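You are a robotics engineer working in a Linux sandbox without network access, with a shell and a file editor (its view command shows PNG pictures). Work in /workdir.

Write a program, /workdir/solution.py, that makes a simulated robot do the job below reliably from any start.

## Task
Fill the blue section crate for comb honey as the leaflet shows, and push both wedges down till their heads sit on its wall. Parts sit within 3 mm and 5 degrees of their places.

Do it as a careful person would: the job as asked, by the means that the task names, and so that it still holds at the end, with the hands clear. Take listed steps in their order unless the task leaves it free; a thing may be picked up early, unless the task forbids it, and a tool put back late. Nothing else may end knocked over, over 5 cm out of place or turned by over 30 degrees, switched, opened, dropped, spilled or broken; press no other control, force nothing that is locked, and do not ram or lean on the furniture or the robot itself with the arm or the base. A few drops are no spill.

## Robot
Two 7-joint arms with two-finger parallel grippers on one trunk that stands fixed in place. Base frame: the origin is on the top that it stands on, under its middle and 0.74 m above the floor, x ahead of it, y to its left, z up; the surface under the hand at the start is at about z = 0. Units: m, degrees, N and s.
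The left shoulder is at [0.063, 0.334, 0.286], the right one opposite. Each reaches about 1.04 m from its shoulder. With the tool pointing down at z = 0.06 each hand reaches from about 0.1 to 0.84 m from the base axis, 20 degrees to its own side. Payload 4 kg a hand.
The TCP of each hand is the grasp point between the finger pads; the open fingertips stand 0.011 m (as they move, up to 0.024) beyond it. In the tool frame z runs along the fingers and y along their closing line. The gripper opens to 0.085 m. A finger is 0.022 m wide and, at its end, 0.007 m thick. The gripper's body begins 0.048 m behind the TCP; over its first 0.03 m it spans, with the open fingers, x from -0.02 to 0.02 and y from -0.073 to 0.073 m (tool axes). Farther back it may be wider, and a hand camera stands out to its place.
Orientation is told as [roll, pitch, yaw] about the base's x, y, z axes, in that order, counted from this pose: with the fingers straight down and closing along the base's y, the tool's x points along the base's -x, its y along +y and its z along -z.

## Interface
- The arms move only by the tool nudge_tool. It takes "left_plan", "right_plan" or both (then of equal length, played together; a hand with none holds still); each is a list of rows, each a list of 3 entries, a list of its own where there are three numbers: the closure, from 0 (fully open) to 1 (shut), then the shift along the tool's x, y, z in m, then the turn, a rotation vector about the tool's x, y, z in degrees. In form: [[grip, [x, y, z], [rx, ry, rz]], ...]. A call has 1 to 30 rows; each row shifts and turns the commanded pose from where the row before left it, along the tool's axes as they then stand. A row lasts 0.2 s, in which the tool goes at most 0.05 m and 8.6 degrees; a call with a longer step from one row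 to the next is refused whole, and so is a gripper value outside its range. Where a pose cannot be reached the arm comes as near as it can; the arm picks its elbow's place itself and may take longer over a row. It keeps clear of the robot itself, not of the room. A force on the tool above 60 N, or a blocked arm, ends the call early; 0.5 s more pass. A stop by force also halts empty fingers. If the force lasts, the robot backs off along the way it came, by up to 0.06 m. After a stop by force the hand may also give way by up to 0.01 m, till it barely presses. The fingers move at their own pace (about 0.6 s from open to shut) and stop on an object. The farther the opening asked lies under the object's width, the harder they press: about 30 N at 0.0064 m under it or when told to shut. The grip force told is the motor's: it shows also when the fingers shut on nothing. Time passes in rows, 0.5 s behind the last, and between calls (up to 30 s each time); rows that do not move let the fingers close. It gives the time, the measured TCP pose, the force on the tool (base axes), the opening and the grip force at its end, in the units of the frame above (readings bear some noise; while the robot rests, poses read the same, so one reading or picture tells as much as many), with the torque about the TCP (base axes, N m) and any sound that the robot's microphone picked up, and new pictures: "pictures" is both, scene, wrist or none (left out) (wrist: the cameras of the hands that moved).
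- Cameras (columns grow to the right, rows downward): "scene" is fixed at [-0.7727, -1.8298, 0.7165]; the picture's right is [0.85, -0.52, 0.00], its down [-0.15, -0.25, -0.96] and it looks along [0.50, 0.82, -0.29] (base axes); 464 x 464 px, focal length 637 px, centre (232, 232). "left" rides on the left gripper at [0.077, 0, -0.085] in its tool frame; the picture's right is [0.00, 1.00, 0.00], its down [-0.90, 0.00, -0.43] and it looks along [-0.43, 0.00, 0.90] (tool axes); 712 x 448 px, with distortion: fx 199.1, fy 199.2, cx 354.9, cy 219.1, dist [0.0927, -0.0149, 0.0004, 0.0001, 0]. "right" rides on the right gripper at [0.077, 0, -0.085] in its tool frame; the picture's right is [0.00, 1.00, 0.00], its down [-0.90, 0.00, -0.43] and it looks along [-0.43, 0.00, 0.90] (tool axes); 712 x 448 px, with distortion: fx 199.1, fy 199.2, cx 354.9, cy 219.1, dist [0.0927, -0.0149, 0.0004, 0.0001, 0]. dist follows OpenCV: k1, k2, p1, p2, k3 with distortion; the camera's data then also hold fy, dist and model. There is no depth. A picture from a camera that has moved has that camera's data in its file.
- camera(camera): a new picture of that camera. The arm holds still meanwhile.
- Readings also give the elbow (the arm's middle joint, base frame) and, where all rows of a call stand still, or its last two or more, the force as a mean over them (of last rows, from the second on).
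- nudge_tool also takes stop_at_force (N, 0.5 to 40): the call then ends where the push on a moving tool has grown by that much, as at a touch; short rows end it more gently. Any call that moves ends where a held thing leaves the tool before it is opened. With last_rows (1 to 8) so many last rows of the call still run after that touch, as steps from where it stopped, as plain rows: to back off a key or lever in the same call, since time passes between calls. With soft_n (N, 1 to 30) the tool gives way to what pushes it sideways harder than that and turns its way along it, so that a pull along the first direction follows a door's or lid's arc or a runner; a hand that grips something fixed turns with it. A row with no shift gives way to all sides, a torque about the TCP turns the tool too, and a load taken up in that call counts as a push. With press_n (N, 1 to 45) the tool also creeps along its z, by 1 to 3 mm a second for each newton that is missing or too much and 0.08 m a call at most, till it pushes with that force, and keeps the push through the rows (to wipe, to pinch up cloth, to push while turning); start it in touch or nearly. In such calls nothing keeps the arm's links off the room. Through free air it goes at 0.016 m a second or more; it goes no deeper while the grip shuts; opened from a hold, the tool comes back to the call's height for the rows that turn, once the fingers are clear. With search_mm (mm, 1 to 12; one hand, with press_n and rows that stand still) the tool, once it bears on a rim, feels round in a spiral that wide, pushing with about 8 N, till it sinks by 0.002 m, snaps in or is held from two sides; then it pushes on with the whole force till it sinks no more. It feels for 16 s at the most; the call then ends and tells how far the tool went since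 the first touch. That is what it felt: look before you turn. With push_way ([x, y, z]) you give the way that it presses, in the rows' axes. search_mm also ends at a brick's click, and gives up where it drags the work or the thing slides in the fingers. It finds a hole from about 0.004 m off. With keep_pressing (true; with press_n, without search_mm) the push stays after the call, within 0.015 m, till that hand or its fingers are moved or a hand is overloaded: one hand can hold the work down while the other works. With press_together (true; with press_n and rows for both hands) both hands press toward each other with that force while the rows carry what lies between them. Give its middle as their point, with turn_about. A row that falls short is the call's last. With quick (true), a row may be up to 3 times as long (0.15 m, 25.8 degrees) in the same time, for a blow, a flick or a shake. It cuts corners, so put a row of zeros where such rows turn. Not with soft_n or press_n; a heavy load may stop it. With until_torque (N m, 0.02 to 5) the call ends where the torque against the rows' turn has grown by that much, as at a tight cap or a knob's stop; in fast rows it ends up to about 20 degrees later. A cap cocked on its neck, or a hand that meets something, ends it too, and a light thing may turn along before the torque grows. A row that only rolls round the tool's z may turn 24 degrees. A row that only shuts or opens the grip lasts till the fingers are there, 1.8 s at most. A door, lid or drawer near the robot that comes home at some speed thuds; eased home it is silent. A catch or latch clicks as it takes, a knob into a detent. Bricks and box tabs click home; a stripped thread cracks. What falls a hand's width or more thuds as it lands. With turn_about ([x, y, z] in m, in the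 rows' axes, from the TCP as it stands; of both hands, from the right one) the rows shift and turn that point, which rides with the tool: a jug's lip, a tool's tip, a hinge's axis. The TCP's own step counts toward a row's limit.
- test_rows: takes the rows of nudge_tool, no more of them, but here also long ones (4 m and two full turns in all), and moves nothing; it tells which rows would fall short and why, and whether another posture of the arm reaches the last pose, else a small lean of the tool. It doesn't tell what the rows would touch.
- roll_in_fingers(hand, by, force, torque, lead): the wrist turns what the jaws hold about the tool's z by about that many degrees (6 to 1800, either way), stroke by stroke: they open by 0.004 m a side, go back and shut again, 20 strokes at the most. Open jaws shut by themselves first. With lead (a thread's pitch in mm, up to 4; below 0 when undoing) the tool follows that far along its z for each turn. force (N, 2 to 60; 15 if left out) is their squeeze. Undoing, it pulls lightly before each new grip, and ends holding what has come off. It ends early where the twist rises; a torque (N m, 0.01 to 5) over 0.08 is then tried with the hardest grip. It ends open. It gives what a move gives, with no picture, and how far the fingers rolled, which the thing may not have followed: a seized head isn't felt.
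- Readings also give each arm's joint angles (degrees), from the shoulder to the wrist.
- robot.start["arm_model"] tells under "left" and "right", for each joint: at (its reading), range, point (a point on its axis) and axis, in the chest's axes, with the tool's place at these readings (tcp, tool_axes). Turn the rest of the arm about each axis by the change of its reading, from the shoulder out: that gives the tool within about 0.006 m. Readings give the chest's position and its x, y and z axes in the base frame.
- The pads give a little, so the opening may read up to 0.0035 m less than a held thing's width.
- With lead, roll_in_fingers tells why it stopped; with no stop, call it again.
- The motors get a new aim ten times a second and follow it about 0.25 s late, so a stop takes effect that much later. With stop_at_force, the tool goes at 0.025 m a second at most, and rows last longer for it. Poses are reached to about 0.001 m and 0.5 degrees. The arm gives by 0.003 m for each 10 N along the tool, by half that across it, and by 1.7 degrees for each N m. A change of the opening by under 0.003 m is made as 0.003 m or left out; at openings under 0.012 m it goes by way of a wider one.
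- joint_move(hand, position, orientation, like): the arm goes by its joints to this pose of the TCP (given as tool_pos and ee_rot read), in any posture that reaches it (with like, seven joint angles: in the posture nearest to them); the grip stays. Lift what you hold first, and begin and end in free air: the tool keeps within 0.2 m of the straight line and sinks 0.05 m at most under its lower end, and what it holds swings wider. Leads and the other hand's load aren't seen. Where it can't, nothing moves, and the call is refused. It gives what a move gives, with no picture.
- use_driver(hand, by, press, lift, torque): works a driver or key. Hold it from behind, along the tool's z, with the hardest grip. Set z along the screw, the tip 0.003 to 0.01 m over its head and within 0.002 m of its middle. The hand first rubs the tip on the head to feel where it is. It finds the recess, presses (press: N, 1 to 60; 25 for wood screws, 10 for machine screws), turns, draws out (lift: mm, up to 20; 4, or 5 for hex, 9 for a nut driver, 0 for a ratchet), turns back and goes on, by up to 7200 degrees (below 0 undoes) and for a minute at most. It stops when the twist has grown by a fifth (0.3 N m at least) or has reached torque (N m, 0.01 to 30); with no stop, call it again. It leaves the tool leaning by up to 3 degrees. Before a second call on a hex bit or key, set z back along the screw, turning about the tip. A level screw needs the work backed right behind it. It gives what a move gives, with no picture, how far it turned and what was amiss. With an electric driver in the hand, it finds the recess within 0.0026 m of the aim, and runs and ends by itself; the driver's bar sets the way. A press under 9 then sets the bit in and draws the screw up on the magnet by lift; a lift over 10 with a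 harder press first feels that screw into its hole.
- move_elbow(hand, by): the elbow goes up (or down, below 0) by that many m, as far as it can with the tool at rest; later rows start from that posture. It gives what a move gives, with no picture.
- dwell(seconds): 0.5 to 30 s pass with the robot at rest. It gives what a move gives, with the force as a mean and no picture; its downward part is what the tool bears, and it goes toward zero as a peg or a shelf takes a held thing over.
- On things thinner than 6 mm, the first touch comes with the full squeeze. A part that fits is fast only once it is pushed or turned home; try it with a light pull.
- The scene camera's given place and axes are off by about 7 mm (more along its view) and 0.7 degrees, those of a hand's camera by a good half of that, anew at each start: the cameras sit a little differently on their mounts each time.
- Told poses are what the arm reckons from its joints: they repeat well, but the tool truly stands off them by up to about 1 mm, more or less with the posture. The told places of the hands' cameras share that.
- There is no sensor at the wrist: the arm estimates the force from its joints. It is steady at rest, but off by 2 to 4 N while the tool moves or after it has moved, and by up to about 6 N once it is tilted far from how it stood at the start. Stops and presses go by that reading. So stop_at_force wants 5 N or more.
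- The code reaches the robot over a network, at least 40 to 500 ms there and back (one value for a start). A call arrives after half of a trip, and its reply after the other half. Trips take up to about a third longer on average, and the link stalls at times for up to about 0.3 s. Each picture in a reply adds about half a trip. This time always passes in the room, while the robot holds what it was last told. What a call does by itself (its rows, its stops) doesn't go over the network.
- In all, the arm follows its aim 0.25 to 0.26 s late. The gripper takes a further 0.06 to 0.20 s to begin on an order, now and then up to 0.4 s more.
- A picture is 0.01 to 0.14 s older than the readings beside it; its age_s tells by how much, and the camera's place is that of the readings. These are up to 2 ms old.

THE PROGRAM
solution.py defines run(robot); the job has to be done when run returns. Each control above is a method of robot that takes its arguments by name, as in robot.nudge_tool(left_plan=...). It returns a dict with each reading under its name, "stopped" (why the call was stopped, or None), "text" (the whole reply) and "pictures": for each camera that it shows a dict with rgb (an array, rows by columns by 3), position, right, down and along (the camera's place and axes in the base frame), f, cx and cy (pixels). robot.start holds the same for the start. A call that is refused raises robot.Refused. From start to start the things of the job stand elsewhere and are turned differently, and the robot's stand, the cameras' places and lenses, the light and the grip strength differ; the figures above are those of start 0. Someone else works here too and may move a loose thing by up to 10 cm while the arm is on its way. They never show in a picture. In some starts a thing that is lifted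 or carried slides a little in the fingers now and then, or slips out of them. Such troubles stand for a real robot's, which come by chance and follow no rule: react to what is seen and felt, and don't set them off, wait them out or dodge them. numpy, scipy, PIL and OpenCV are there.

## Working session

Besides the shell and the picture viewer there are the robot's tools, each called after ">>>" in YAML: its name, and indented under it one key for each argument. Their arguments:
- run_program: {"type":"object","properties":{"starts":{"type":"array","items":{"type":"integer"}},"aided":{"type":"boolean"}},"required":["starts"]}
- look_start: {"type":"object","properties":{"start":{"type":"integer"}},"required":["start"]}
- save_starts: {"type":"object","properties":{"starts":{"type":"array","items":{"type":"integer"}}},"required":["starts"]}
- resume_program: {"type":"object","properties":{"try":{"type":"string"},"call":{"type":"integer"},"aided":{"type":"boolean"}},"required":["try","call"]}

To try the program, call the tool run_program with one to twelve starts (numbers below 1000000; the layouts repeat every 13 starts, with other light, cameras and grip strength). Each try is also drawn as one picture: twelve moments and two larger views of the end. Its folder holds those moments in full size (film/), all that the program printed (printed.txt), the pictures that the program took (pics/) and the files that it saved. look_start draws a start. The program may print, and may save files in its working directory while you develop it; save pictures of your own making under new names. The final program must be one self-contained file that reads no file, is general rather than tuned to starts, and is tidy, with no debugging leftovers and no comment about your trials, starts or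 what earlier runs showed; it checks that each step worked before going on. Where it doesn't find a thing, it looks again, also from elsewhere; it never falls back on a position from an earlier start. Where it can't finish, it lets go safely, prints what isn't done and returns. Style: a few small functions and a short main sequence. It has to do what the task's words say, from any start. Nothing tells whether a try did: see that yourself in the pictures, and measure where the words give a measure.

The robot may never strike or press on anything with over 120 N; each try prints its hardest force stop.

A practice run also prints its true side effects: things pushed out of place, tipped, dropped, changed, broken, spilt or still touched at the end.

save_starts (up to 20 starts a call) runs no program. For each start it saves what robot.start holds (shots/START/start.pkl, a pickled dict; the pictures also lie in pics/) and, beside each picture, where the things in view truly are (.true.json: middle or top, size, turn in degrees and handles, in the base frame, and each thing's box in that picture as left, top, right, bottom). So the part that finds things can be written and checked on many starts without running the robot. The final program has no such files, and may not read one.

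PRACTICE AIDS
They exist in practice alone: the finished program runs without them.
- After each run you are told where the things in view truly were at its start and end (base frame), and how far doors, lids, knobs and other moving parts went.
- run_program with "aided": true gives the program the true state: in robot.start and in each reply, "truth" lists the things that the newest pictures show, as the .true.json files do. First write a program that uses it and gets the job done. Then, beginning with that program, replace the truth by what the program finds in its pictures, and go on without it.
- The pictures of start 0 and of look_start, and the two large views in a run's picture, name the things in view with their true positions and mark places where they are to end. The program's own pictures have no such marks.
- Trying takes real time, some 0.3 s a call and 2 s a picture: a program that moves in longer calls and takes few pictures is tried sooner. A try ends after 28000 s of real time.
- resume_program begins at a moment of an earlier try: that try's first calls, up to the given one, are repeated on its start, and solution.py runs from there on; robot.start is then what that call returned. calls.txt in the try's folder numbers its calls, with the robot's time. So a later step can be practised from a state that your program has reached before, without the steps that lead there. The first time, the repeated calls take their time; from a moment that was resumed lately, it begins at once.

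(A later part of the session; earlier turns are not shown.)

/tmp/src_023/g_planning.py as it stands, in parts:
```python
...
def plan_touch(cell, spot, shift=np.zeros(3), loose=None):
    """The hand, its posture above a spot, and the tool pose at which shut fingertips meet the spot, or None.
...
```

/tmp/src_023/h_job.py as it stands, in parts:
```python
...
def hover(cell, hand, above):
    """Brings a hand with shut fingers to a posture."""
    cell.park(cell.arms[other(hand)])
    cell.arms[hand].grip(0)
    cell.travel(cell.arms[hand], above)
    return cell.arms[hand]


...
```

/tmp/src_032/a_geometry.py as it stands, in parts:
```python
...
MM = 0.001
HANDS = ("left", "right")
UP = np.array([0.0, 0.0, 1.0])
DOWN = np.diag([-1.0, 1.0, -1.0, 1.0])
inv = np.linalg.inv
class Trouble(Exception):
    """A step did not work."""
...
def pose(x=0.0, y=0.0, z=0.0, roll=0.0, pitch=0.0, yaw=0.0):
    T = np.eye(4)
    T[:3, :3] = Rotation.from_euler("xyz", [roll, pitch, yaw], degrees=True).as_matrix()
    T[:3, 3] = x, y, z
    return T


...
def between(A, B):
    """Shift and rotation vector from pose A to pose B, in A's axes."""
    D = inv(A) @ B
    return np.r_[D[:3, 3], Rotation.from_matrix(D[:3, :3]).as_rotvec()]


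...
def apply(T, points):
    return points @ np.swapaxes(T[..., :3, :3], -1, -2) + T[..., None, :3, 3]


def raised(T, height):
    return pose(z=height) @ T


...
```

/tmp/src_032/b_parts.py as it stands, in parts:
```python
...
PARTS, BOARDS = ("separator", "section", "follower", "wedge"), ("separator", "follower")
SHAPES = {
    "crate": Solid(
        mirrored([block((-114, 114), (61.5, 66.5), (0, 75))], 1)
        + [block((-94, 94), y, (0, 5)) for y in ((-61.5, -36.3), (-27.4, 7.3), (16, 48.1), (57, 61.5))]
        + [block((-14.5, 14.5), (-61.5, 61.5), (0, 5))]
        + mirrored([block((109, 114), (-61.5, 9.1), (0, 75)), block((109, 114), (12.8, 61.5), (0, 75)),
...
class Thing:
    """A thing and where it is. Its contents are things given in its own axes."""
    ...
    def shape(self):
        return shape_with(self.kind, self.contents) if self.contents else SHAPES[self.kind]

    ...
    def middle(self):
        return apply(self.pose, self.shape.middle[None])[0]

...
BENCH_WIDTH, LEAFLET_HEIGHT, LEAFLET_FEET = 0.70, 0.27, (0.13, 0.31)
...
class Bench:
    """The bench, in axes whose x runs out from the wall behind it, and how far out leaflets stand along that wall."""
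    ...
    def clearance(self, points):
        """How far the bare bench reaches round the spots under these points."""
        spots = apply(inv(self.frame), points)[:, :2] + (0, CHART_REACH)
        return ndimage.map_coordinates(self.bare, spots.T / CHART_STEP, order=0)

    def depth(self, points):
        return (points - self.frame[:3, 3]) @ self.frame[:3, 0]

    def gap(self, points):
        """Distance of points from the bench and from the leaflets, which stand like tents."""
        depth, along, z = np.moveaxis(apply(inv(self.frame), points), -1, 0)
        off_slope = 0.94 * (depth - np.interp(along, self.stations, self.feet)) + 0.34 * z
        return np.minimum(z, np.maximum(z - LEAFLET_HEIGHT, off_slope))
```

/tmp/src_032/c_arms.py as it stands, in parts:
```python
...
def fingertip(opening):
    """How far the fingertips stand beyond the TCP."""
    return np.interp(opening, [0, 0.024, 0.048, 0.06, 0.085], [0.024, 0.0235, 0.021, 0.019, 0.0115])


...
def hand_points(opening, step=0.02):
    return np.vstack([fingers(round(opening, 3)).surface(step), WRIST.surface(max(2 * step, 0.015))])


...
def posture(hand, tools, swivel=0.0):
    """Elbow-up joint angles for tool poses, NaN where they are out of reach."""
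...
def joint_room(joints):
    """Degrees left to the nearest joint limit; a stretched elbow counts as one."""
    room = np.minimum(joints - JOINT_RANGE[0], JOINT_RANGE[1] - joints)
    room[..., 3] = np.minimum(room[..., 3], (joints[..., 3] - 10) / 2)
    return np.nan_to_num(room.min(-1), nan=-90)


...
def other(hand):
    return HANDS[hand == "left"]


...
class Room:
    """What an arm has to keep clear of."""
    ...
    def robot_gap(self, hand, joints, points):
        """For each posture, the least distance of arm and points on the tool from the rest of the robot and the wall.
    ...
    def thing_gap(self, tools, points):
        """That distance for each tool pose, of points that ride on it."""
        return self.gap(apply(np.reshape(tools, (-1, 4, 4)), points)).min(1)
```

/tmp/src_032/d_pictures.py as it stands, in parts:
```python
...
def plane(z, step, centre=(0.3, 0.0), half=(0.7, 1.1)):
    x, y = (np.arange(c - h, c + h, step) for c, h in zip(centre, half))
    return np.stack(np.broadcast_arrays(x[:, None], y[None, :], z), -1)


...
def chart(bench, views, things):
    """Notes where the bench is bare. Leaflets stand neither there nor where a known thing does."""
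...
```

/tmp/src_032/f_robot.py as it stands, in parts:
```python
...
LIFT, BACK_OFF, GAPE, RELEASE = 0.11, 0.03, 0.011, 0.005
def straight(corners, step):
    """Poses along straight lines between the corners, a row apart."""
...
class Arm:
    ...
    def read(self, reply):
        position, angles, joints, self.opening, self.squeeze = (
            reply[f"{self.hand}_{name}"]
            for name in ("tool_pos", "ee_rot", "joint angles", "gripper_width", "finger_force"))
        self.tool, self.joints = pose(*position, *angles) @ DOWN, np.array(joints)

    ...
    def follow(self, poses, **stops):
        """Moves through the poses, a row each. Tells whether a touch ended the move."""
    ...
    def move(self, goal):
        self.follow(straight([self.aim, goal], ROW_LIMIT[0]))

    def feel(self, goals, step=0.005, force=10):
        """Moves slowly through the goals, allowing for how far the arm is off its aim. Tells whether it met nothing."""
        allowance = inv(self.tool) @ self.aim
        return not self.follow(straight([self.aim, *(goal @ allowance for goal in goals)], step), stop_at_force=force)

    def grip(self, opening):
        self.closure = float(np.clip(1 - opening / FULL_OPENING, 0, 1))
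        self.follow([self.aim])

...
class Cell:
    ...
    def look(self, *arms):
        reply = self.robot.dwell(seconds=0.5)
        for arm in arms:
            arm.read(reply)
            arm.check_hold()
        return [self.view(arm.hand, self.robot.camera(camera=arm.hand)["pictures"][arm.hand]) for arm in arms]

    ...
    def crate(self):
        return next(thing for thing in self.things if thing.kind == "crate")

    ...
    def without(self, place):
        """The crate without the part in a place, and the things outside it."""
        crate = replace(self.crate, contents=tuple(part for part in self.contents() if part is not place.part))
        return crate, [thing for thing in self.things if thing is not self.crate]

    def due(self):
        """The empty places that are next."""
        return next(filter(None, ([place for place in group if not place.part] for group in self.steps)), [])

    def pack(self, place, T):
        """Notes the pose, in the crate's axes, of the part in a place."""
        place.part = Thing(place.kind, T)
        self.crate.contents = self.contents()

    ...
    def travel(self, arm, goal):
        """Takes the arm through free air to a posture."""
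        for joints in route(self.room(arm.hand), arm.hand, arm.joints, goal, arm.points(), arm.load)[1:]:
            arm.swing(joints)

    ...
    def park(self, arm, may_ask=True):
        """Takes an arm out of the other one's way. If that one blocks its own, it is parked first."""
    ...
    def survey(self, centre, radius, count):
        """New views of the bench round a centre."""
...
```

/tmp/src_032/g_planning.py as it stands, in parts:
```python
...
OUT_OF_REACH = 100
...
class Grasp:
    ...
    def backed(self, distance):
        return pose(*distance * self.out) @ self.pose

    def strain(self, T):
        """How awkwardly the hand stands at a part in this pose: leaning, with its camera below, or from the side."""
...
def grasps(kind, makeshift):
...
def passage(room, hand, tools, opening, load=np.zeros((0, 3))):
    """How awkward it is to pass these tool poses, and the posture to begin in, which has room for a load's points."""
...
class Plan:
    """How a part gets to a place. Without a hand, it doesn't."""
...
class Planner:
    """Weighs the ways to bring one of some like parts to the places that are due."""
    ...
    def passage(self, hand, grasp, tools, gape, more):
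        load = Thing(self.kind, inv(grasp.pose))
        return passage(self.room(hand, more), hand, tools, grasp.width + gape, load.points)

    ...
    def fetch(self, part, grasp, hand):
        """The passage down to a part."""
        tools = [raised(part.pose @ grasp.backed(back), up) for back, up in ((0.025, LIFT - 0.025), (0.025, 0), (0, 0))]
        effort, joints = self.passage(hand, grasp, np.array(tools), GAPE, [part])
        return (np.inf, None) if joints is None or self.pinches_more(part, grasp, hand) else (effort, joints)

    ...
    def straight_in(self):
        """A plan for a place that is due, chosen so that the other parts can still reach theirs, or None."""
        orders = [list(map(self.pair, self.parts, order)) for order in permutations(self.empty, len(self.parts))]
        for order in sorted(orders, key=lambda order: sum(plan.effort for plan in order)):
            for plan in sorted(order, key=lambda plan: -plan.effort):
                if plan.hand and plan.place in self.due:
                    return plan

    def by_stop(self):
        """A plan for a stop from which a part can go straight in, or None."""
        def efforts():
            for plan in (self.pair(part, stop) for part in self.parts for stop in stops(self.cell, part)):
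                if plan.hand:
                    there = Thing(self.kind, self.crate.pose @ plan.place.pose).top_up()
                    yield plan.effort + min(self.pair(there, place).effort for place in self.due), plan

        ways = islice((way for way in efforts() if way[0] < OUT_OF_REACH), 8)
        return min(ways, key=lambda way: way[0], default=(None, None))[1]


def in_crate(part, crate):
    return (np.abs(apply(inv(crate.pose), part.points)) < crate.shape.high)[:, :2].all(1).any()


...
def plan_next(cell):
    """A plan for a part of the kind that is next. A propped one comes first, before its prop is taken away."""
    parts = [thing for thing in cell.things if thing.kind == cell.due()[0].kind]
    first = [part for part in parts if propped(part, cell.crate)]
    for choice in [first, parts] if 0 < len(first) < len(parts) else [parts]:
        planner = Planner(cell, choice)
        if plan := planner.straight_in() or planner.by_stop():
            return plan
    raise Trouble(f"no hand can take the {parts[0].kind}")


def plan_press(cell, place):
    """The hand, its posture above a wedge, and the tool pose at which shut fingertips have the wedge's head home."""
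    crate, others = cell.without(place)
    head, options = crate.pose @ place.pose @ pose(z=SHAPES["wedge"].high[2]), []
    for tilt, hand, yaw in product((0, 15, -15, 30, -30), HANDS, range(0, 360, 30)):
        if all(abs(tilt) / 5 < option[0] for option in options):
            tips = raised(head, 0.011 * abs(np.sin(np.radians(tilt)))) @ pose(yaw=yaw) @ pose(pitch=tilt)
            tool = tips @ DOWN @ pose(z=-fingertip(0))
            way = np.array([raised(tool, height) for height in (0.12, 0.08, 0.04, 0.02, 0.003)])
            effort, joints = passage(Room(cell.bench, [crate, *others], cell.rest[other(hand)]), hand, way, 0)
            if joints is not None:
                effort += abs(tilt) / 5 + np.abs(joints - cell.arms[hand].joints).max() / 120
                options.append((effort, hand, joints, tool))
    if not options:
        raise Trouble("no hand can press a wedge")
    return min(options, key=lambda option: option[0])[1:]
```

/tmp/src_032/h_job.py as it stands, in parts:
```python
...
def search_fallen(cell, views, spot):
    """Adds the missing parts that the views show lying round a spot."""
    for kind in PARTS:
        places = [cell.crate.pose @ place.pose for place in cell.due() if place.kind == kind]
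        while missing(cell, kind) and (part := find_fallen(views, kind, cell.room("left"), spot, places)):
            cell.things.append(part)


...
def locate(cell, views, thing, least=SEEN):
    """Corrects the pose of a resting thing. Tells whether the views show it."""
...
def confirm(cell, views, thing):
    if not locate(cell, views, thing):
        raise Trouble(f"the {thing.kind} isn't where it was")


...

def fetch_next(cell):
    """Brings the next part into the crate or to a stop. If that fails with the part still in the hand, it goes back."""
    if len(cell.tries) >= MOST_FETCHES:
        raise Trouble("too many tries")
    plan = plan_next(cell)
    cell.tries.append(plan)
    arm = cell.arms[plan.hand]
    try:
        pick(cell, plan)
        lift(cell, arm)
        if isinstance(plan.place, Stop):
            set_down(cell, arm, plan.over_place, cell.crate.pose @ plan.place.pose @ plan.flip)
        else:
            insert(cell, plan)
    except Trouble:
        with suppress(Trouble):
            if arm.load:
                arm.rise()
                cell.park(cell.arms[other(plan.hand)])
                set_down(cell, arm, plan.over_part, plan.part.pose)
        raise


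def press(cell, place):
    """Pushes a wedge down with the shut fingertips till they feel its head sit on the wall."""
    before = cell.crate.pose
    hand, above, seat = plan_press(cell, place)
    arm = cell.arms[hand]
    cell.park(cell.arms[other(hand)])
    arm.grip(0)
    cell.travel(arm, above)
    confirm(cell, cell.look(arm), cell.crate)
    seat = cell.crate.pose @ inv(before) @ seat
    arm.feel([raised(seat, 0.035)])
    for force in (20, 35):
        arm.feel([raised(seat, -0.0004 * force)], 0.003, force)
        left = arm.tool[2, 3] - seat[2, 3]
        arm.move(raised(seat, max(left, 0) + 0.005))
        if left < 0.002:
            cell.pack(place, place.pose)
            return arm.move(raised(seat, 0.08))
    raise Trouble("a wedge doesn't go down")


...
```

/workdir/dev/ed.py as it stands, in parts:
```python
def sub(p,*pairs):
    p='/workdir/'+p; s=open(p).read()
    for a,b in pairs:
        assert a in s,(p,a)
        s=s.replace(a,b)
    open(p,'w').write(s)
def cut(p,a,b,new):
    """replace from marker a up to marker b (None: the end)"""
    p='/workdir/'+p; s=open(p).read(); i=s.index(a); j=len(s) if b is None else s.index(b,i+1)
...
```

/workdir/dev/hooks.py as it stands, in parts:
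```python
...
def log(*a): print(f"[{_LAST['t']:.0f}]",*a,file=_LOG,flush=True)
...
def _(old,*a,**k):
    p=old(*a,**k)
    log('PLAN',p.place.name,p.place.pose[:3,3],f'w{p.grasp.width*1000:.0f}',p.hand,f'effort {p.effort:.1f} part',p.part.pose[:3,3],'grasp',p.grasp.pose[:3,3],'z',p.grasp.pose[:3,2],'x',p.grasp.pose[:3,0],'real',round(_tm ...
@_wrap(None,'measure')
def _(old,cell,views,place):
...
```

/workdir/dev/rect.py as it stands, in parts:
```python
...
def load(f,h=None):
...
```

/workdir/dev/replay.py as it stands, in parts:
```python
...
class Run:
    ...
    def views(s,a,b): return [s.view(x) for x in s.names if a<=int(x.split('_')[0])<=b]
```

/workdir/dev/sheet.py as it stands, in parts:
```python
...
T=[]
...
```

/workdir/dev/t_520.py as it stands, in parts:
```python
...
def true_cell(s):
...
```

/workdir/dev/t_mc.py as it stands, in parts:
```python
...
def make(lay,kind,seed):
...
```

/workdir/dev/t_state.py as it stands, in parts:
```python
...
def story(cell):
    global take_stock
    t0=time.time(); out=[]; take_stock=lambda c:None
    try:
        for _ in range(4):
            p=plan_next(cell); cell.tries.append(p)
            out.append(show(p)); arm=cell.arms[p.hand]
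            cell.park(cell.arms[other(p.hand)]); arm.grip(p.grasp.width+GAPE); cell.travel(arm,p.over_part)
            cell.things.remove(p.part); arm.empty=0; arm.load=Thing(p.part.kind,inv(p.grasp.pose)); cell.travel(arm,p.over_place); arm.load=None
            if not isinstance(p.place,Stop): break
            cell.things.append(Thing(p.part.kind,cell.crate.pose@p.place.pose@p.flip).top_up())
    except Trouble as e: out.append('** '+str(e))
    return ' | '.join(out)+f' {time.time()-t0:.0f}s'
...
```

View /workdir/runs/033_start715/film.png

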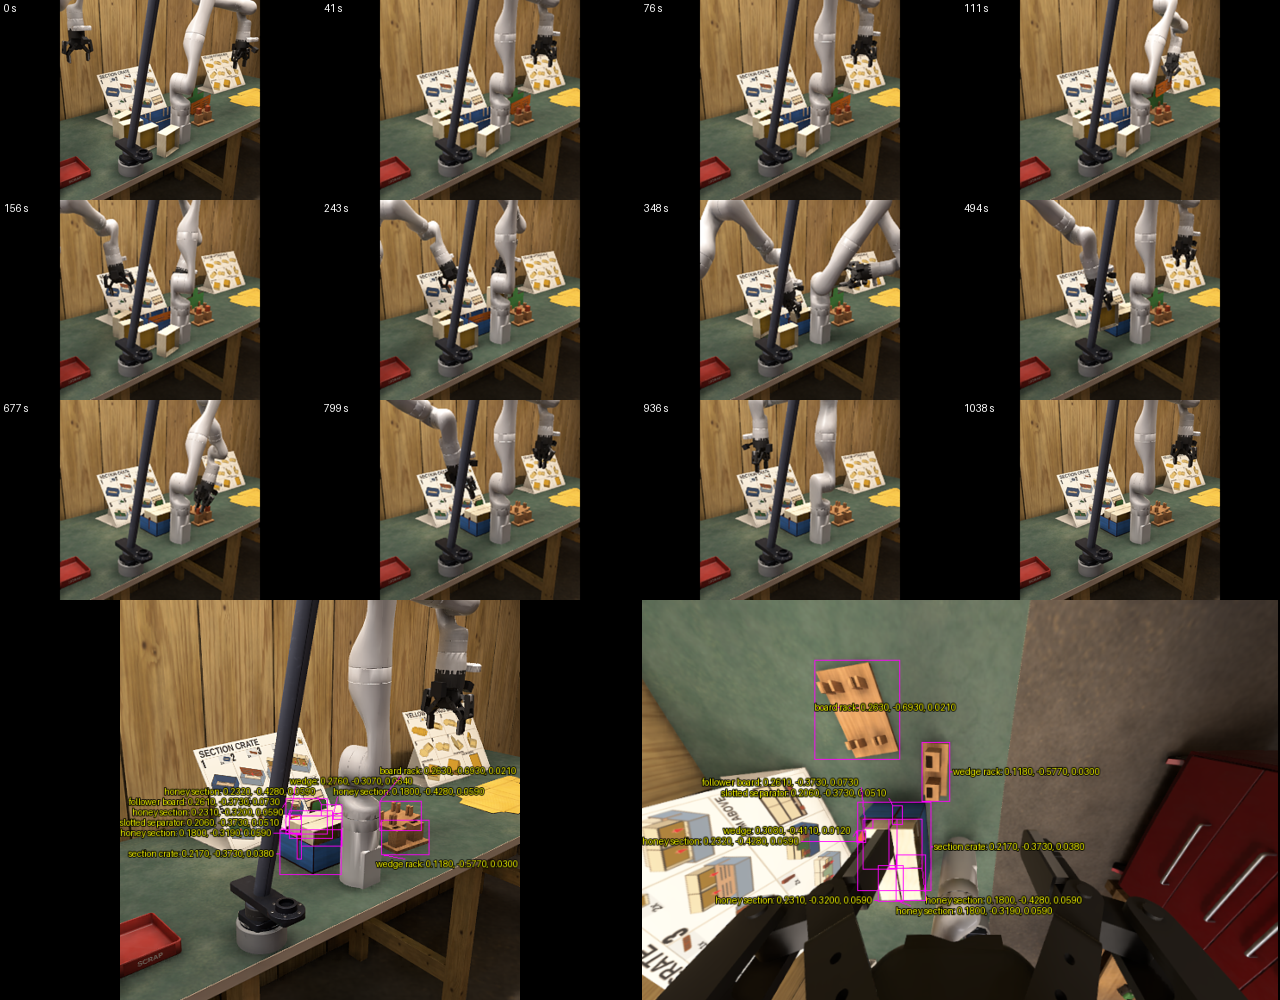

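```bash
cd /workdir; python dev/sheet.py 033_start715 461 491 4 right; sed -n 1,200p dev/replay.py | tail -8; sed -n 1,30p dev/t_520.py; sed -n 1,58p src/c_arms.py; ls dev/t_why*.py; cat dev/t_why4.py
```

```text
    def pic(s,name):
        p=json.load(open(f'/workdir/runs/{s.run}/pics/{name}.json')); p['rgb']=cv2.imread(f'/workdir/runs/{s.run}/pics/{name}.png')[...,::-1].copy(); return p
    def view(s,name,opening=0.085):
        hand=name.split('_')[1]; p=s.pic(name); tool=told_frame(p)@inv(s.told[hand])
        park=posture(other(hand),lookout(other(hand),90,0.3,0,0.34))[0]
        arms={hand:NS(camera=s.cams[hand],tool=tool,joints=posture(hand,tool)[0],opening=opening),other(hand):NS(tool=links(other(hand),park)[2][0],joints=park,opening=0.085)}
        return Cell.view(NS(arms=arms),hand,p)
    def views(s,a,b): return [s.view(x) for x in s.names if a<=int(x.split('_')[0])<=b]
exec(open('/workdir/dev/t_state.py').read().split("if sys.argv[0]")[0])
def true_cell(s):
    st=pickle.load(open(f'/workdir/shots/{s}/start.pkl','rb')); cell=Cell(Fake(st),leaflet_steps())
    park_both(cell); cell.things=true_things(s)
    cell.bench=Bench(*pickle.load(open(sorted(glob.glob(f'/workdir/dev/bench{s%13}_*'))[0],'rb')))
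    cell.bench.bare=np.full((140,600),0.1)
    return cell
if __name__=='__main__':
  cell=true_cell(0)
  cell.things=[t for t in cell.things if t.kind not in('section','separator')]
  cell.crate.pose=pose(0.215,-0.373,0,yaw=91)
  P=cell.places
  for p in P[:4]: cell.pack(p,p.pose)
  t=Thing('section',pose(0.267,-0.311,0.075,yaw=-91)); cell.things.append(t)
  print(story(cell))

# ---------------------------------------------------------------- the arms' shape and reach

SHOULDER = {"left": np.array([0.06, 0.33, 0.2857]), "right": np.array([0.06, -0.33, 0.2857])}
JOINT_SIGN = {"left": np.array([-1, 1, 1, 1, 1, 1, 1]), "right": np.array([1, 1, -1, 1, -1, 1, -1])}
UPPER_ARM, FOREARM, HAND_LENGTH, LINK_RADIUS = 0.4208, 0.3144, 0.3095, 0.047
JOINT_RANGE = np.array([[-175, -126, -175, 2, -175, -117, -175], [175, 126, 175, 145, 175, 117, 175]])
FLANGE = np.diag([-1.0, -1.0, 1.0])
FULL_OPENING = 0.085
MAST = [((0, 0, 0), (0, 0, 0.03), 0.05), ((0.025, 0, 0.085), (-0.09, 0, 0.085), 0.033),
        ((-0.005, 0, 0.1), (-0.14, 0, 0.76), 0.022), ((-0.14, -0.03, 0.85), (-0.14, 0.03, 0.85), 0.07)]


def fingertip(opening):
    """How far the fingertips stand beyond the TCP."""
    return np.interp(opening, [0, 0.024, 0.048, 0.06, 0.085], [0.024, 0.0235, 0.021, 0.019, 0.0115])


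@lru_cache
def fingers(opening):
    """Pads, knuckles, links and palm in the tool's axes."""
    w, t = opening / 2 / MM, fingertip(opening) / MM
    bend = np.interp(opening, [0, 0.06, 0.085], [-62, -80, -88])
    finger = [block((-11, 11), (w, w + 6.5), (t - 38, t)), block((-8, 8), (w + 6.5, w + 13), (t - 38, t - 5)),
              block((-14, 14), (w, w + 30), (t - 52, t - 39)),
              block((-14, 14), (50, 69), (bend - 7, t - 48), top_y=(w + 15, w + 31)),
              block((-19.5, 19.5), (6, 20), (-60, t - 38), top_y=(w, w + 13))]
    palm = [block((-20, 20), (-32, 32), (-80, -48)), block((-32, 32), (-42, 42), (-100, -72))]
    return Solid(mirrored(finger, 1) + palm)


WRIST = Solid([block((-34, 34), (-34, 34), (-190, -100)), block((62, 104), (-16, 16), (-114, -66)),
               block((34, 86), (-46, 46), (-178, -150)), block((-62, -34), (-18, 18), (-122, -84))])


def hand_points(opening, step=0.02):
    return np.vstack([fingers(round(opening, 3)).surface(step), WRIST.surface(max(2 * step, 0.015))])


def turn(axis, angles):
    return Rotation.from_rotvec(np.outer(angles, np.eye(3)["xyz".index(axis)])).as_matrix()


def links(hand, joints):
    """Elbows, wrists and tool poses for rows of joint angles."""
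    a = np.radians(np.atleast_2d(joints) * JOINT_SIGN[hand]).T
    R = turn("z", a[0]) @ turn("y", a[1])
    elbow = SHOULDER[hand] + UPPER_ARM * R[:, :, 2]
    R = R @ turn("z", a[2]) @ turn("y", a[3])
    wrist = elbow + FOREARM * R[:, :, 2]
    R = R @ turn("z", a[4]) @ turn("y", a[5]) @ turn("z", a[6]) @ FLANGE
    T = np.tile(np.eye(4), (len(R), 1, 1))
    T[:, :3, :3], T[:, :3, 3] = R, wrist + HAND_LENGTH * R[:, :, 2]
    return elbow, wrist, T


def posture(hand, tools, swivel=0.0):
    """Elbow-up joint angles for tool poses, NaN where they are out of reach."""
dev/t_why.py
dev/t_why2.py
dev/t_why3.py
dev/t_why4.py
exec(open('/workdir/dev/t_real.py').read().split("if __name__")[0])
from collections import Counter
a=list(cases())[int(sys.argv[1])]
cell,t=state(*a); crate=cell.crate
place=[p for p in cell.places if not p.part][0]; print(place.pose[:3,3],crate.pose[:3].round(2), cell.bench.frame[:3].round(2))
for g in grasps('wedge',False):
    for hand in HANDS:
        room=Room(cell.bench,[x for x in cell.things if x is not t],cell.rest[other(hand)])
        legs, leaving = (place.tools(g.backed(distance)) for distance in (0, BACK_OFF))
        tools = crate.pose @ np.array([leg[0] for leg in legs[:-1]] + legs[-1] + leaving[-1])
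        e=passage(room, hand, tools, g.width + RELEASE, Thing('wedge', inv(g.pose)).points)[0]
        if e<99 and g.width<0.022: print(hand,g.width,g.out.round(),'fingers',g.pose[:3,2].round(2),'cam',g.pose[:3,0].round(1),round(e,1))
```

View /tmp/sheet.png

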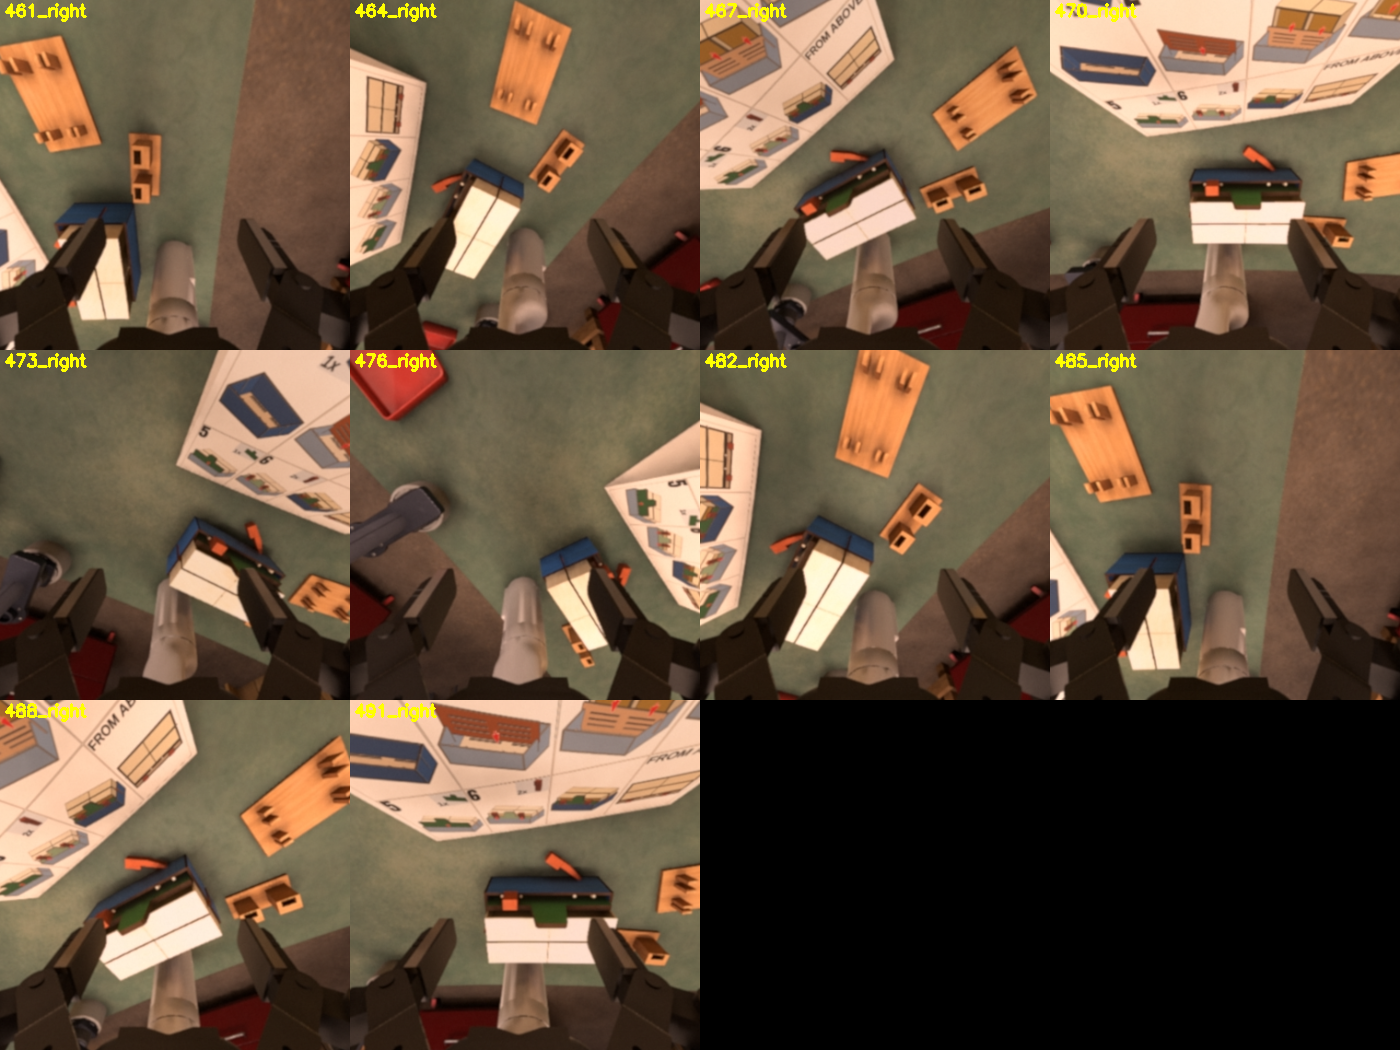

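```bash
cd /workdir; cat dev/t_mc.py; grep -n "def chart" -A28 src/d_pictures.py; cat > /tmp/t715.py <<'EOF'
exec(open('/workdir/dev/replay.py').read())
md=lambda v:' '.join(f'{x:.0f}' for x in np.r_[v[:3]*1000,np.degrees(v[3:])])
def state715():
    if os.path.exists('/tmp/s715.pkl'):
        cell=true_cell(0); b,T,W=pickle.load(open('/tmp/s715.pkl','rb')); cell.bench=Bench(*b); V=None
    else:
        R=Run('033_start715'); cell=R.cell; V=R.views(445,491); T=pose(0.217,-0.373,0,yaw=90); W=None
    cell.things=[t for t in cell.things if t.kind not in PARTS]; cell.crate.pose=T
    for p in cell.places[:6]+cell.places[7:]: cell.pack(p,p.pose)
    if V:
        print(locate(cell,V,cell.crate)); search_fallen(cell,V,np.array([0.3,-0.41])); chart(cell.bench,V,cell.things)
        pickle.dump(((cell.bench.frame,cell.bench.stations,cell.bench.feet,cell.bench.bare),cell.crate.pose,cell.things[-1].pose),open('/tmp/s715.pkl','wb'))
    else: cell.things.append(Thing('wedge',W))
    return cell
if __name__=='__main__':
    cell=state715(); w=cell.things[-1]; print(w.kind,w.middle,md(between(cell.crate.pose,w.pose)),cell.bench.gap(w.points+0.02*UP).min())
    print(story(cell))
    for ms in (False,True):
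      for g in grasps('wedge',ms):
        if g.strain(w.pose)<4:
            room=cell.room('right'); room.things=[t for t in room.things]
            tools=np.array([raised(w.pose@g.backed(b),u) for b,u in((0.025,0.085),(0.025,0),(0,0))])
            tg=room.thing_gap(tools,hand_points(g.width+GAPE,0.005)).min(); J=posture('right',tools)
            if tg>-0.003: print(ms,g.width,(w.pose@g.pose)[:3,2].round(2),f'thing {tg*1000:.1f} joints {joint_room(J).min():.0f}',f'{room.robot_gap("right",J,hand_points(0.03)).min()*1000:.0f}' if np.isfinite(J).all() else '')
EOF
OMP_NUM_THREADS=1 python /tmp/t715.py 2>&1 | tail -40
```

```text
# fallen parts at random: is there a plan?
exec(open('/workdir/dev/t_state.py').read().split("if sys.argv[0]")[0])
from multiprocessing import Pool
import re,warnings; warnings.simplefilter('ignore')
RUNS={0:'021_start208',1:'021_start196',2:'022_start301',3:'021_start198',4:'021_start199',5:'022_start304',6:'021_start201',7:'020_start20',8:'021_start203',9:'020_start9',10:'021_start205',11:'021_start206',12:'021_start207'}
LIE={'wedge':[(90,0),(-90,0),(0,90),(0,-90)],'section':[(90,0),(90,0),(0,0)],'separator':[(90,0)],'follower':[(90,0),(-90,0)]}
def make(lay,kind,seed):
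    run=RUNS[lay]; rnd=np.random.default_rng([lay,seed,len(kind)])
    n=int(re.search(r'v(\d+)',open(f'/workdir/runs/{run}/log.txt').read().split('PLAN')[1]).group(1))
    cell=setup(run,n); first=list(cell.things); order=[p for p in cell.places]; k=[i for i,p in enumerate(order) if p.kind==kind]; k=k[rnd.integers(len(k))]
    for p in order[:k]:
        cell.things.remove(rnd.permutation([t for t in cell.things if t.kind==p.kind])[0]); cell.pack(p,p.pose)
    part=rnd.permutation([t for t in cell.things if t.kind==kind])[0]; cell.things.remove(part)
    a,b=part.middle[:2],cell.crate.pose[:2,3]
    while True:
        r,p=LIE[kind][rnd.integers(len(LIE[kind]))]
        T=pose(yaw=rnd.uniform(0,360))@pose(roll=r,pitch=p)@pose(*-part.shape.middle)
        T=pose(*rnd.normal(a+rnd.random()*(b-a),0.06),-Thing(kind,T).points[:,2].min())@T; t=Thing(kind,T).top_up(); pts=apply(t.pose,t.shape.surface(0.01))
        if Room(cell.bench,cell.things,None).gap(pts+0.002*UP).min()>0 and cell.bench.depth(t.middle)<0.68 and min(norm((pts-s)[:,:2]).min() for s in (*SHOULDER.values(),0))>0.055: break
    others=[x for x in cell.things if x.kind==kind]
    for x,p in zip(others,[p for p in order[k+1:] if p.kind==kind]): cell.things.remove(x); cell.pack(p,p.pose)
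    if kind=='section':
        for i,p in enumerate(order[1:5]): p.part=None
        for p in order[1:4]: cell.pack(p,p.pose)
    g=apply(cell.bench.frame,plane(0.0,CHART_STEP,(BENCH_WIDTH/2,0),(BENCH_WIDTH/2,CHART_REACH))); free=cell.bench.bare>0
    for x in first:
        if x not in cell.things and x.kind=='section': free|=x.shape.distance(apply(inv(x.pose),g))<0.025
    free&=t.shape.distance(apply(inv(t.pose),g))>0.005; cell.bench.bare=ndimage.distance_transform_edt(free)*CHART_STEP
    cell.things.append(t); return cell,t
def one(a):
    cell,t=make(*a); room=Room(cell.bench,[x for x in cell.things if x is not t],None)
    near=min(room.things,key=lambda x:x.shape.distance(apply(inv(x.pose),t.points)).min())
    s=f"{a} {t.middle[:2].round(2)} up {t.pose[2,:3].round()} depth {cell.bench.depth(t.middle):.2f} {near.kind} {near.shape.distance(apply(inv(near.pose),t.points)).min()*1000:.0f} post {min(norm((t.middle-s)[:2]) for s in (*SHOULDER.values(),0)):.2f}: "
    return s+story(cell)
if __name__=='__main__':
    jobs=eval(sys.argv[1])
    with Pool(2,maxtasksperchild=4) as p:
        for l in p.imap(one,jobs): print(l,flush=True)
152:def chart(bench, views, things):
153-    """Notes where the bench is bare. Leaflets stand neither there nor where a known thing does."""
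154-    grid = plane(0.0, CHART_STEP, (BENCH_WIDTH / 2, 0), (BENCH_WIDTH / 2, CHART_REACH))
155-    cells, depth = apply(bench.frame, grid), grid[..., 0]
156-    free = ndimage.binary_opening(np.max([view.shows("bench", cells) for view in views], 0) > 0.7, np.ones((3, 3)))
157-    bench.bare = ndimage.distance_transform_edt(free) * CHART_STEP
158-    for thing in things:
159-        free |= thing.shape.distance(apply(inv(thing.pose), cells)) < 0.015
160-    for post in (*SHOULDER.values(), 0):
161-        free |= norm((cells - post)[..., :2]) < 0.065
162-    feet = np.where(free & (depth > LEAFLET_FEET[0] - MM), depth + CHART_STEP, np.inf).min(0).clip(*LEAFLET_FEET)
163-    bench.stations, bench.feet = grid[0, :, 1], ndimage.maximum_filter1d(feet, 11)
True
wedge [ 0.307 -0.41   0.015] -73 -67 16 109 -36 107 0.02165669400163403
** no hand can take the wedge 6s
```

```bash
cd /workdir; rm -rf /tmp/mcsrc; (OMP_NUM_THREADS=1 timeout 500 python dev/t_mc.py "[(l,k,s) for s in (11,12) for k in ('wedge','follower','separator') for l in range(13)]" > /tmp/mc.txt 2>&1; true); wc -l /tmp/mc.txt; grep '\*\*' /tmp/mc.txt | cut -c1-190
```

```text
29 /tmp/mc.txt
(1, 'wedge', 11) [ 0.04 -0.07] up [1. 0. 0.] depth 0.56 crate 19 post 0.08: ** no hand can take the wedge 62s
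(3, 'wedge', 11) [ 0.31 -0.11] up [0. 1. 0.] depth 0.55 wedge rack 2 post 0.33: ** no hand can take the wedge 156s
(5, 'wedge', 11) [0.68 0.14] up [0. 1. 0.] depth 0.67 crate 7 post 0.65: ** no hand can take the wedge 5s
(0, 'follower', 11) [ 0.38 -0.64] up [0. 1. 0.] depth 0.26 board rack 4 post 0.44: ** no hand can take the follower 2s
(1, 'follower', 11) [ 0.3 -0.3] up [0. 1. 0.] depth 0.29 board rack 2 post 0.24: ** no hand can take the follower 3s
(2, 'follower', 11) [0.23 0.67] up [ 0. -1.  0.] depth 0.47 wedge rack 2 post 0.38: ** no hand can take the follower 2s
(9, 'follower', 11) [0.29 0.02] up [ 0. -1.  0.] depth 0.53 wedge rack 3 post 0.29: ** no hand can take the follower 2s
(1, 'separator', 11) [ 0.29 -0.1 ] up [0. 1. 0.] depth 0.30 board rack 7 post 0.31: ** no hand can take the separator 10s
```

```bash
cd /workdir; cat > /tmp/e5.py <<'EOF'
exec(open('/workdir/dev/ed.py').read())
sub('src/g_planning.py',
('''        ways = islice((way for way in efforts() if way[0] < OUT_OF_REACH), 8)
        return min(ways, key=lambda way: way[0], default=(None, None))[1]
''','''        ways = islice((way for way in efforts() if way[0] < OUT_OF_REACH), 8)
        return min(ways, key=lambda way: way[0], default=(None, None))[1]

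    def can_fetch(self, part):
        options = product(grasps(self.kind, False) + grasps(self.kind, True), HANDS)
        return any(grasp.strain(part.pose) < 2 and self.fetch(part, grasp, hand)[0] < np.inf for grasp, hand in options)
'''),
('''    """A plan for a part of the kind that is next. A propped one comes first, before its prop is taken away."""''',
 '''    """A plan for a part of the kind that is next, or None. A propped one comes first, while it has its prop."""'''),
('''            return plan
    raise Trouble(f"no hand can take the {parts[0].kind}")
''','''            return plan
'''))
cut('src/g_planning.py','def plan_press(',None,'''def plan_touch(cell, things, spot, shifts=()):
    """The hand, its posture above a spot and the pose with its shut fingertips on it, to go on by shifts, or None."""
    options = []
    for tilt, hand, yaw in product((0, 15, -15, 30, -30), HANDS, range(0, 360, 30)):
        if all(abs(tilt) / 5 < option[0] for option in options):
            tips = raised(spot, 0.011 * abs(np.sin(np.radians(tilt)))) @ pose(yaw=yaw) @ pose(pitch=tilt)
            tool = tips @ DOWN @ pose(z=-fingertip(0))
            way = [raised(tool, height) for height in (0.12, 0.08, 0.04, 0.02, 0.003)]
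            way += [shift @ way[-1] for shift in shifts] + [shift @ way[1] for shift in shifts[-1:]]
            effort, joints = passage(Room(cell.bench, things, cell.rest[other(hand)]), hand, np.array(way), 0)
            if joints is not None:
                effort += abs(tilt) / 5 + np.abs(joints - cell.arms[hand].joints).max() / 120
                options.append((effort, (hand, joints, tool)))
    return min(options, key=lambda option: option[0], default=(None, None))[1]


def slides(bench, part, others):
    """Free straight ways over the bench for a part, as shifts, those first that end most in the open."""
    room, points, found = Room(bench, others, None), part.points, []
    for distance, heading in product((0.04, 0.08, 0.13), np.radians(range(0, 360, 30))):
        shifts = [pose(far * np.cos(heading), far * np.sin(heading)) for far in np.linspace(0, distance, 9)]
        gaps, end = room.thing_gap(raised(np.array(shifts), 0.005), points), apply(shifts[-1], points)
        newly_covered = end[part.shape.distance(apply(inv(part.pose), end)) > 0.03]
        bare = (bench.clearance(newly_covered) > 0.005).all() and bench.depth(end).max() < BENCH_WIDTH - 0.04
        if bare and gaps.min() > min(gaps[0], 0.002) - MM:
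            spots = end * (1, 1, 0)
            space = min(np.min(thing.shape.distance(apply(inv(thing.pose), spots))) for thing in others)
            found.append((min(space, bench.gap(spots + 0.08 * UP).min()) - distance / 10, shifts[2::2]))
    return [shifts for _, shifts in sorted(found, key=lambda entry: -entry[0])]


def plan_drag(cell):
    """A part that is next and lies on the bench, a shift after which a hand can take it, and the touch to drag it."""
    kind = cell.due()[0].kind
    for part in cell.things:
        if part.kind == kind and abs(part.pose[2, 2]) < 0.5 and part.points[:, 2].min() < 0.01:
            planner, others = Planner(cell, [part]), [thing for thing in cell.things if thing is not part]
            blocks = sorted(apply(part.pose, part.shape.corners), key=lambda block: -np.ptp(block, axis=0).min())
            top = part.points[:, 2].max()
            spots = [pose(*b[:, :2].mean(0), b[:, 2].max()) for b in blocks if b[:, 2].max() > top - 0.006][:4]
            for shifts in slides(cell.bench, part, others)[:10]:
                if planner.can_fetch(Thing(kind, shifts[-1] @ part.pose)):
                    for spot in spots:
                        if touch := plan_touch(cell, others, spot, shifts):
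                            return part, shifts[-1], touch
    raise Trouble(f"no hand can take the {kind}")
''')
sub('src/h_job.py',
('''    plan = plan_next(cell)
    cell.tries.append(plan)
''','''    plan = plan_next(cell)
    if not plan:
        return drag_clear(cell)
    cell.tries.append(plan)
'''),
('''def fetch_next(cell):
''','''def hover(cell, thing, touch):
    """Brings the shut fingertips above a planned touch on a thing. Gives the arm, and the touch after a new look."""
    hand, above, tool = touch
    arm, before = cell.arms[hand], thing.pose
    cell.park(cell.arms[other(hand)])
    arm.grip(0)
    cell.travel(arm, above)
    confirm(cell, cell.look(arm), thing)
    tool = thing.pose @ inv(before) @ tool
    arm.feel([raised(tool, 0.035)])
    return arm, tool


def drag_clear(cell):
    """Drags a fallen part that no hand can take into the open, with the fingertips pressed on it."""
    part, shift, touch = plan_drag(cell)
    cell.tries.append(Plan(OUT_OF_REACH, part, None))
    arm, tool = hover(cell, part, touch)
    arm.feel([raised(tool, -0.003)], 0.003)
    if arm.tool[2, 3] > tool[2, 3] + 0.005:
        raise Trouble(f"the hand met something near the {part.kind}")
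    arm.follow(straight([arm.aim, shift @ arm.aim], 0.006), press_n=10, push_way=(-arm.tool[2, :3]).tolist())
    part.pose = shift @ part.pose
    arm.move(raised(arm.aim, 0.08))
    confirm(cell, cell.survey(part.middle[:2], 0.15, 2), part)


def fetch_next(cell):
'''))
cut('src/h_job.py','    before = cell.crate.pose\n    hand, above, seat','    for force in (20, 35):','''    crate, others = cell.without(place)
    touch = plan_touch(cell, [crate, *others], crate.pose @ place.pose @ pose(z=SHAPES["wedge"].high[2]))
    if not touch:
        raise Trouble("no hand can press a wedge")
    arm, seat = hover(cell, cell.crate, touch)
''')
sub('dev/t_state.py',('''            p=plan_next(cell); cell.tries.append(p)
''','''            p=plan_next(cell)
            if not p:
                t1=time.time(); part,shift,(h,q,T)=plan_drag(cell); out.append(f"DRAG {h[0]} {shift[:2,3].round(2)} lean {np.degrees(np.arccos(-T[2,2].round(6))):.0f} ({time.time()-t1:.0f}s)"); arm=cell.arms[h]
                cell.park(cell.arms[other(h)]); arm.grip(0); cell.travel(arm,q); part.pose=shift@part.pose; cell.tries.append(Plan(100,part,None)); continue
            cell.tries.append(p)
'''))
sub('dev/hooks.py',("    p=old(*a,**k)\n    log('PLAN'","    p=old(*a,**k)\n    if not p: return log('NO PLAN')\n    log('PLAN'"))
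EOF
python /tmp/e5.py; sed -i 's/^    for ms in (False,True):/    for ms in ():/' /tmp/t715.py; export OMP_NUM_THREADS=1; (timeout 100 python /tmp/t715.py 2>&1 | tail -8); timeout 150 python dev/t_mc.py "[(5,'wedge',11),(0,'follower',11),(1,'follower',11),(2,'follower',11),(9,'follower',11),(1,'separator',11)]" 2>&1 | cut -c1-250
```

```text
wedge [ 0.307 -0.41   0.015] -73 -67 16 109 -36 107 0.02165669400163403
** no hand can take the wedge 7s
(5, 'wedge', 11) [0.68 0.14] up [0. 1. 0.] depth 0.67 crate 7 post 0.65: ** no hand can take the wedge 5s
(0, 'follower', 11) [ 0.38 -0.64] up [0. 1. 0.] depth 0.26 board rack 4 post 0.44: DRAG r [ 0.04 -0.07] lean 0 (0s) | STOP z119 r e8 w56 lean 0>0 | in r e16 w56 lean 70>20 24s
(1, 'follower', 11) [ 0.3 -0.3] up [0. 1. 0.] depth 0.29 board rack 2 post 0.24: DRAG r [ 0.03 -0.02] lean 0 (1s) | STOP z119 r e7 w56 lean 10>10 | in l e21 w10 lean 90>20 35s
(2, 'follower', 11) [0.23 0.67] up [ 0. -1.  0.] depth 0.47 wedge rack 2 post 0.38: ** no hand can take the follower 2s
(9, 'follower', 11) [0.29 0.02] up [ 0. -1.  0.] depth 0.53 wedge rack 3 post 0.29: DRAG r [0.   0.13] lean 0 (0s) | in r e13 w56 lean 30>60 4s
(1, 'separator', 11) [ 0.29 -0.1 ] up [0. 1. 0.] depth 0.30 board rack 7 post 0.31: ** no hand can take the separator 11s
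```

```bash
cd /workdir; cat > /tmp/t_dr.py <<'EOF'
import sys
src=open('/workdir/dev/t_mc.py').read().split("if __name__=='__main__':\n    jobs")[0]; exec(src)
def why(cell,part):
    others=[t for t in cell.things if t is not part]; planner=Planner(cell,[part]); S=slides(cell.bench,part,others)
    print(' slides',len(S),'edge depth',cell.bench.depth(part.points).min().round(3),cell.bench.depth(part.points).max().round(3))
    blocks = sorted(apply(part.pose, part.shape.corners), key=lambda block: -np.ptp(block, axis=0).min()); top=part.points[:,2].max()
    spots = [pose(*b[:, :2].mean(0), b[:, 2].max()) for b in blocks if b[:, 2].max() > top - 0.006][:4]
    print(' touch alone',[bool(plan_touch(cell,others,s)) for s in spots])
    for sh in S[:10]: print('  ',sh[-1][:2,3].round(2),planner.can_fetch(Thing(part.kind,sh[-1]@part.pose)),[bool(plan_touch(cell,others,s,sh)) for s in spots[:2]])
if sys.argv[1]=='715':
    exec(open('/tmp/t715.py').read().split("if __name__")[0]); c=state715(); why(c,c.things[-1])
else:
    for a in eval(sys.argv[1]): print(a); why(*make(*a))
EOF
export OMP_NUM_THREADS=1; (timeout 120 python /tmp/t_dr.py 715 > /tmp/o1.txt 2>&1 &) ; timeout 120 python /tmp/t_dr.py "[(5,'wedge',11),(2,'follower',11),(1,'separator',11)]"; cat /tmp/o1.txt
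```

```text
(5, 'wedge', 11)
 slides 0 edge depth 0.653 0.687
 touch alone [True, True]
(2, 'follower', 11)
 slides 0 edge depth 0.354 0.578
 touch alone [True, True]
(1, 'separator', 11)
 slides 0 edge depth 0.256 0.345
 touch alone [True, True, True, True]
 slides 0 edge depth 0.306 0.363
 touch alone [True, True]
```

```bash
cd /workdir; cat > /tmp/t_dr2.py <<'EOF'
import sys
src=open('/workdir/dev/t_mc.py').read().split("if __name__=='__main__':\n    jobs")[0]; exec(src)
exec(open('/tmp/t715.py').read().split("if __name__")[0])
ims=[]
def why(cell,part):
    bench=cell.bench; others=[t for t in cell.things if t is not part]; room, points = Room(bench, others, None), part.points
    for distance in (0.04,0.08,0.13):
        o=[]
        for heading in np.radians(range(0,360,30)):
            shifts = [pose(far * np.cos(heading), far * np.sin(heading)) for far in np.linspace(0, distance, 9)]
            gaps, end = room.thing_gap(raised(np.array(shifts), 0.005), points), apply(shifts[-1], points)
            nc = end[part.shape.distance(apply(inv(part.pose), end)) > 0.03]
            o.append(f"{gaps.min()*1000:.0f}/{(bench.clearance(nc)<=0.005).mean() if len(nc) else 0:.1f}/{bench.depth(end).max()*100:.0f}")
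        print(f'{gaps[0]*1000:.0f}',' '.join(o))
    g=plane(0.008,0.002,part.middle[:2],(0.3,0.3)); im=np.zeros(g.shape,np.uint8)
    sp=apply(inv(bench.frame),g.reshape(-1,3)); im[...,1]=(bench.clearance(g.reshape(-1,3))>0).reshape(g.shape[:2])*120
    im[room.gap(g)<0]=(255,80,80); im[part.shape.distance(apply(inv(part.pose),g*(1,1,0)+part.middle[2]*UP))<0]=(0,128,255); ims.append(im)
c=state715(); why(c,c.things[-1])
for a in [(5,'wedge',11),(2,'follower',11),(1,'separator',11)]: print(a); why(*make(*a))
cv2.imwrite('/tmp/m.png',np.hstack(ims))
EOF
OMP_NUM_THREADS=1 python /tmp/t_dr2.py
```

```text
-1 -12/0.0/32 -32/1.0/33 -18/1.0/34 -1/1.0/36 -3/1.0/38 -5/1.0/40 -5/1.0/40 -5/1.0/40 -2/1.0/38 -1/1.0/36 -1/0.9/34 -1/0.7/33
-1 -50/0.8/28 -64/0.8/29 -32/0.6/32 -1/1.0/36 -5/1.0/40 -5/1.0/43 -5/1.0/44 -5/1.0/43 -2/1.0/40 -1/1.0/36 -36/1.0/32 -37/0.6/29
-1 -97/1.0/23 -104/1.0/25 -33/0.8/30 -1/0.7/36 -5/1.0/43 -5/1.0/48 -5/1.0/49 -5/1.0/48 -4/1.0/43 -1/1.0/36 -60/1.0/30 -99/1.0/25
(5, 'wedge', 11)
5 5/0.8/72 5/0.3/70 -2/0.0/68 -4/1.0/66 -5/1.0/65 -5/1.0/65 -3/0.8/66 -2/0.3/68 5/0.2/70 5/1.0/72 5/1.0/73 5/1.0/73
5 5/1.0/74 5/0.5/71 -2/0.2/67 -5/0.7/63 -5/1.0/61 -5/1.0/61 -5/1.0/63 -2/0.5/67 5/0.7/71 5/1.0/74 5/1.0/76 5/1.0/76
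5 5/1.0/78 5/0.7/72 -2/0.0/65 -5/0.2/60 -5/1.0/56 -5/1.0/56 -5/1.0/60 -5/0.6/65 5/0.9/72 5/1.0/78 5/1.0/81 5/1.0/81
(2, 'follower', 11)
2 -5/0.5/62 -5/0.7/61 -5/0.3/60 -5/0.4/58 -5/0.5/56 -5/0.4/54 -5/0.2/54 -2/0.0/54 -2/0.6/56 -2/0.6/58 -5/0.6/60 -5/0.5/61
2 -5/0.2/66 -5/0.5/65 -5/0.5/62 -5/0.5/58 -5/0.5/54 -5/0.6/51 -5/0.3/50 -2/0.4/51 -2/0.4/54 -2/0.5/58 -5/0.5/62 -5/0.4/65
2 -5/0.7/71 -5/0.4/69 -5/0.3/64 -5/0.4/58 -5/0.7/51 -24/0.7/47 -50/0.5/45 -38/0.7/47 -2/0.6/51 -2/0.6/58 -5/0.4/64 -5/0.4/69
(1, 'separator', 11)
2 -35/0.9/31 -33/0.8/31 -20/0.7/33 -2/0.2/35 -3/0.0/37 -5/0.8/38 -5/0.9/39 -5/0.8/38 -5/0.5/37 -3/0.3/35 -14/0.1/33 -29/0.8/31
2 -73/0.9/27 -67/0.9/28 -42/0.7/31 -5/0.4/35 -5/0.6/39 -5/0.9/41 -5/0.9/43 -5/0.9/41 -5/0.8/39 -5/0.1/35 -31/0.3/31 -60/0.8/28
2 -120/0.9/22 -110/0.9/23 -68/1.0/28 -9/0.4/35 -5/0.9/41 -5/0.9/46 -5/0.9/48 -5/0.9/46 -5/0.9/41 -5/0.3/35 -50/0.5/28 -100/0.9/23Traceback (most recent call last):
  File "/tmp/t_dr2.py", line 20, in <module>
    cv2.imwrite('/tmp/m.png',np.hstack(ims))
                             ~~~~~~~~~^^^^^
    return _nx.concatenate(arrs, 1, dtype=dtype, casting=casting)
           ~~~~~~~~~~~~~~~^^^^^^^^^^^^^^^^^^^^^^^^^^^^^^^^^^^^^^^
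ValueError: all the input array dimensions except for the concatenation axis must match exactly, but along dimension 0, the array at index 0 has size 300 and the array at index 3 has size 301
```

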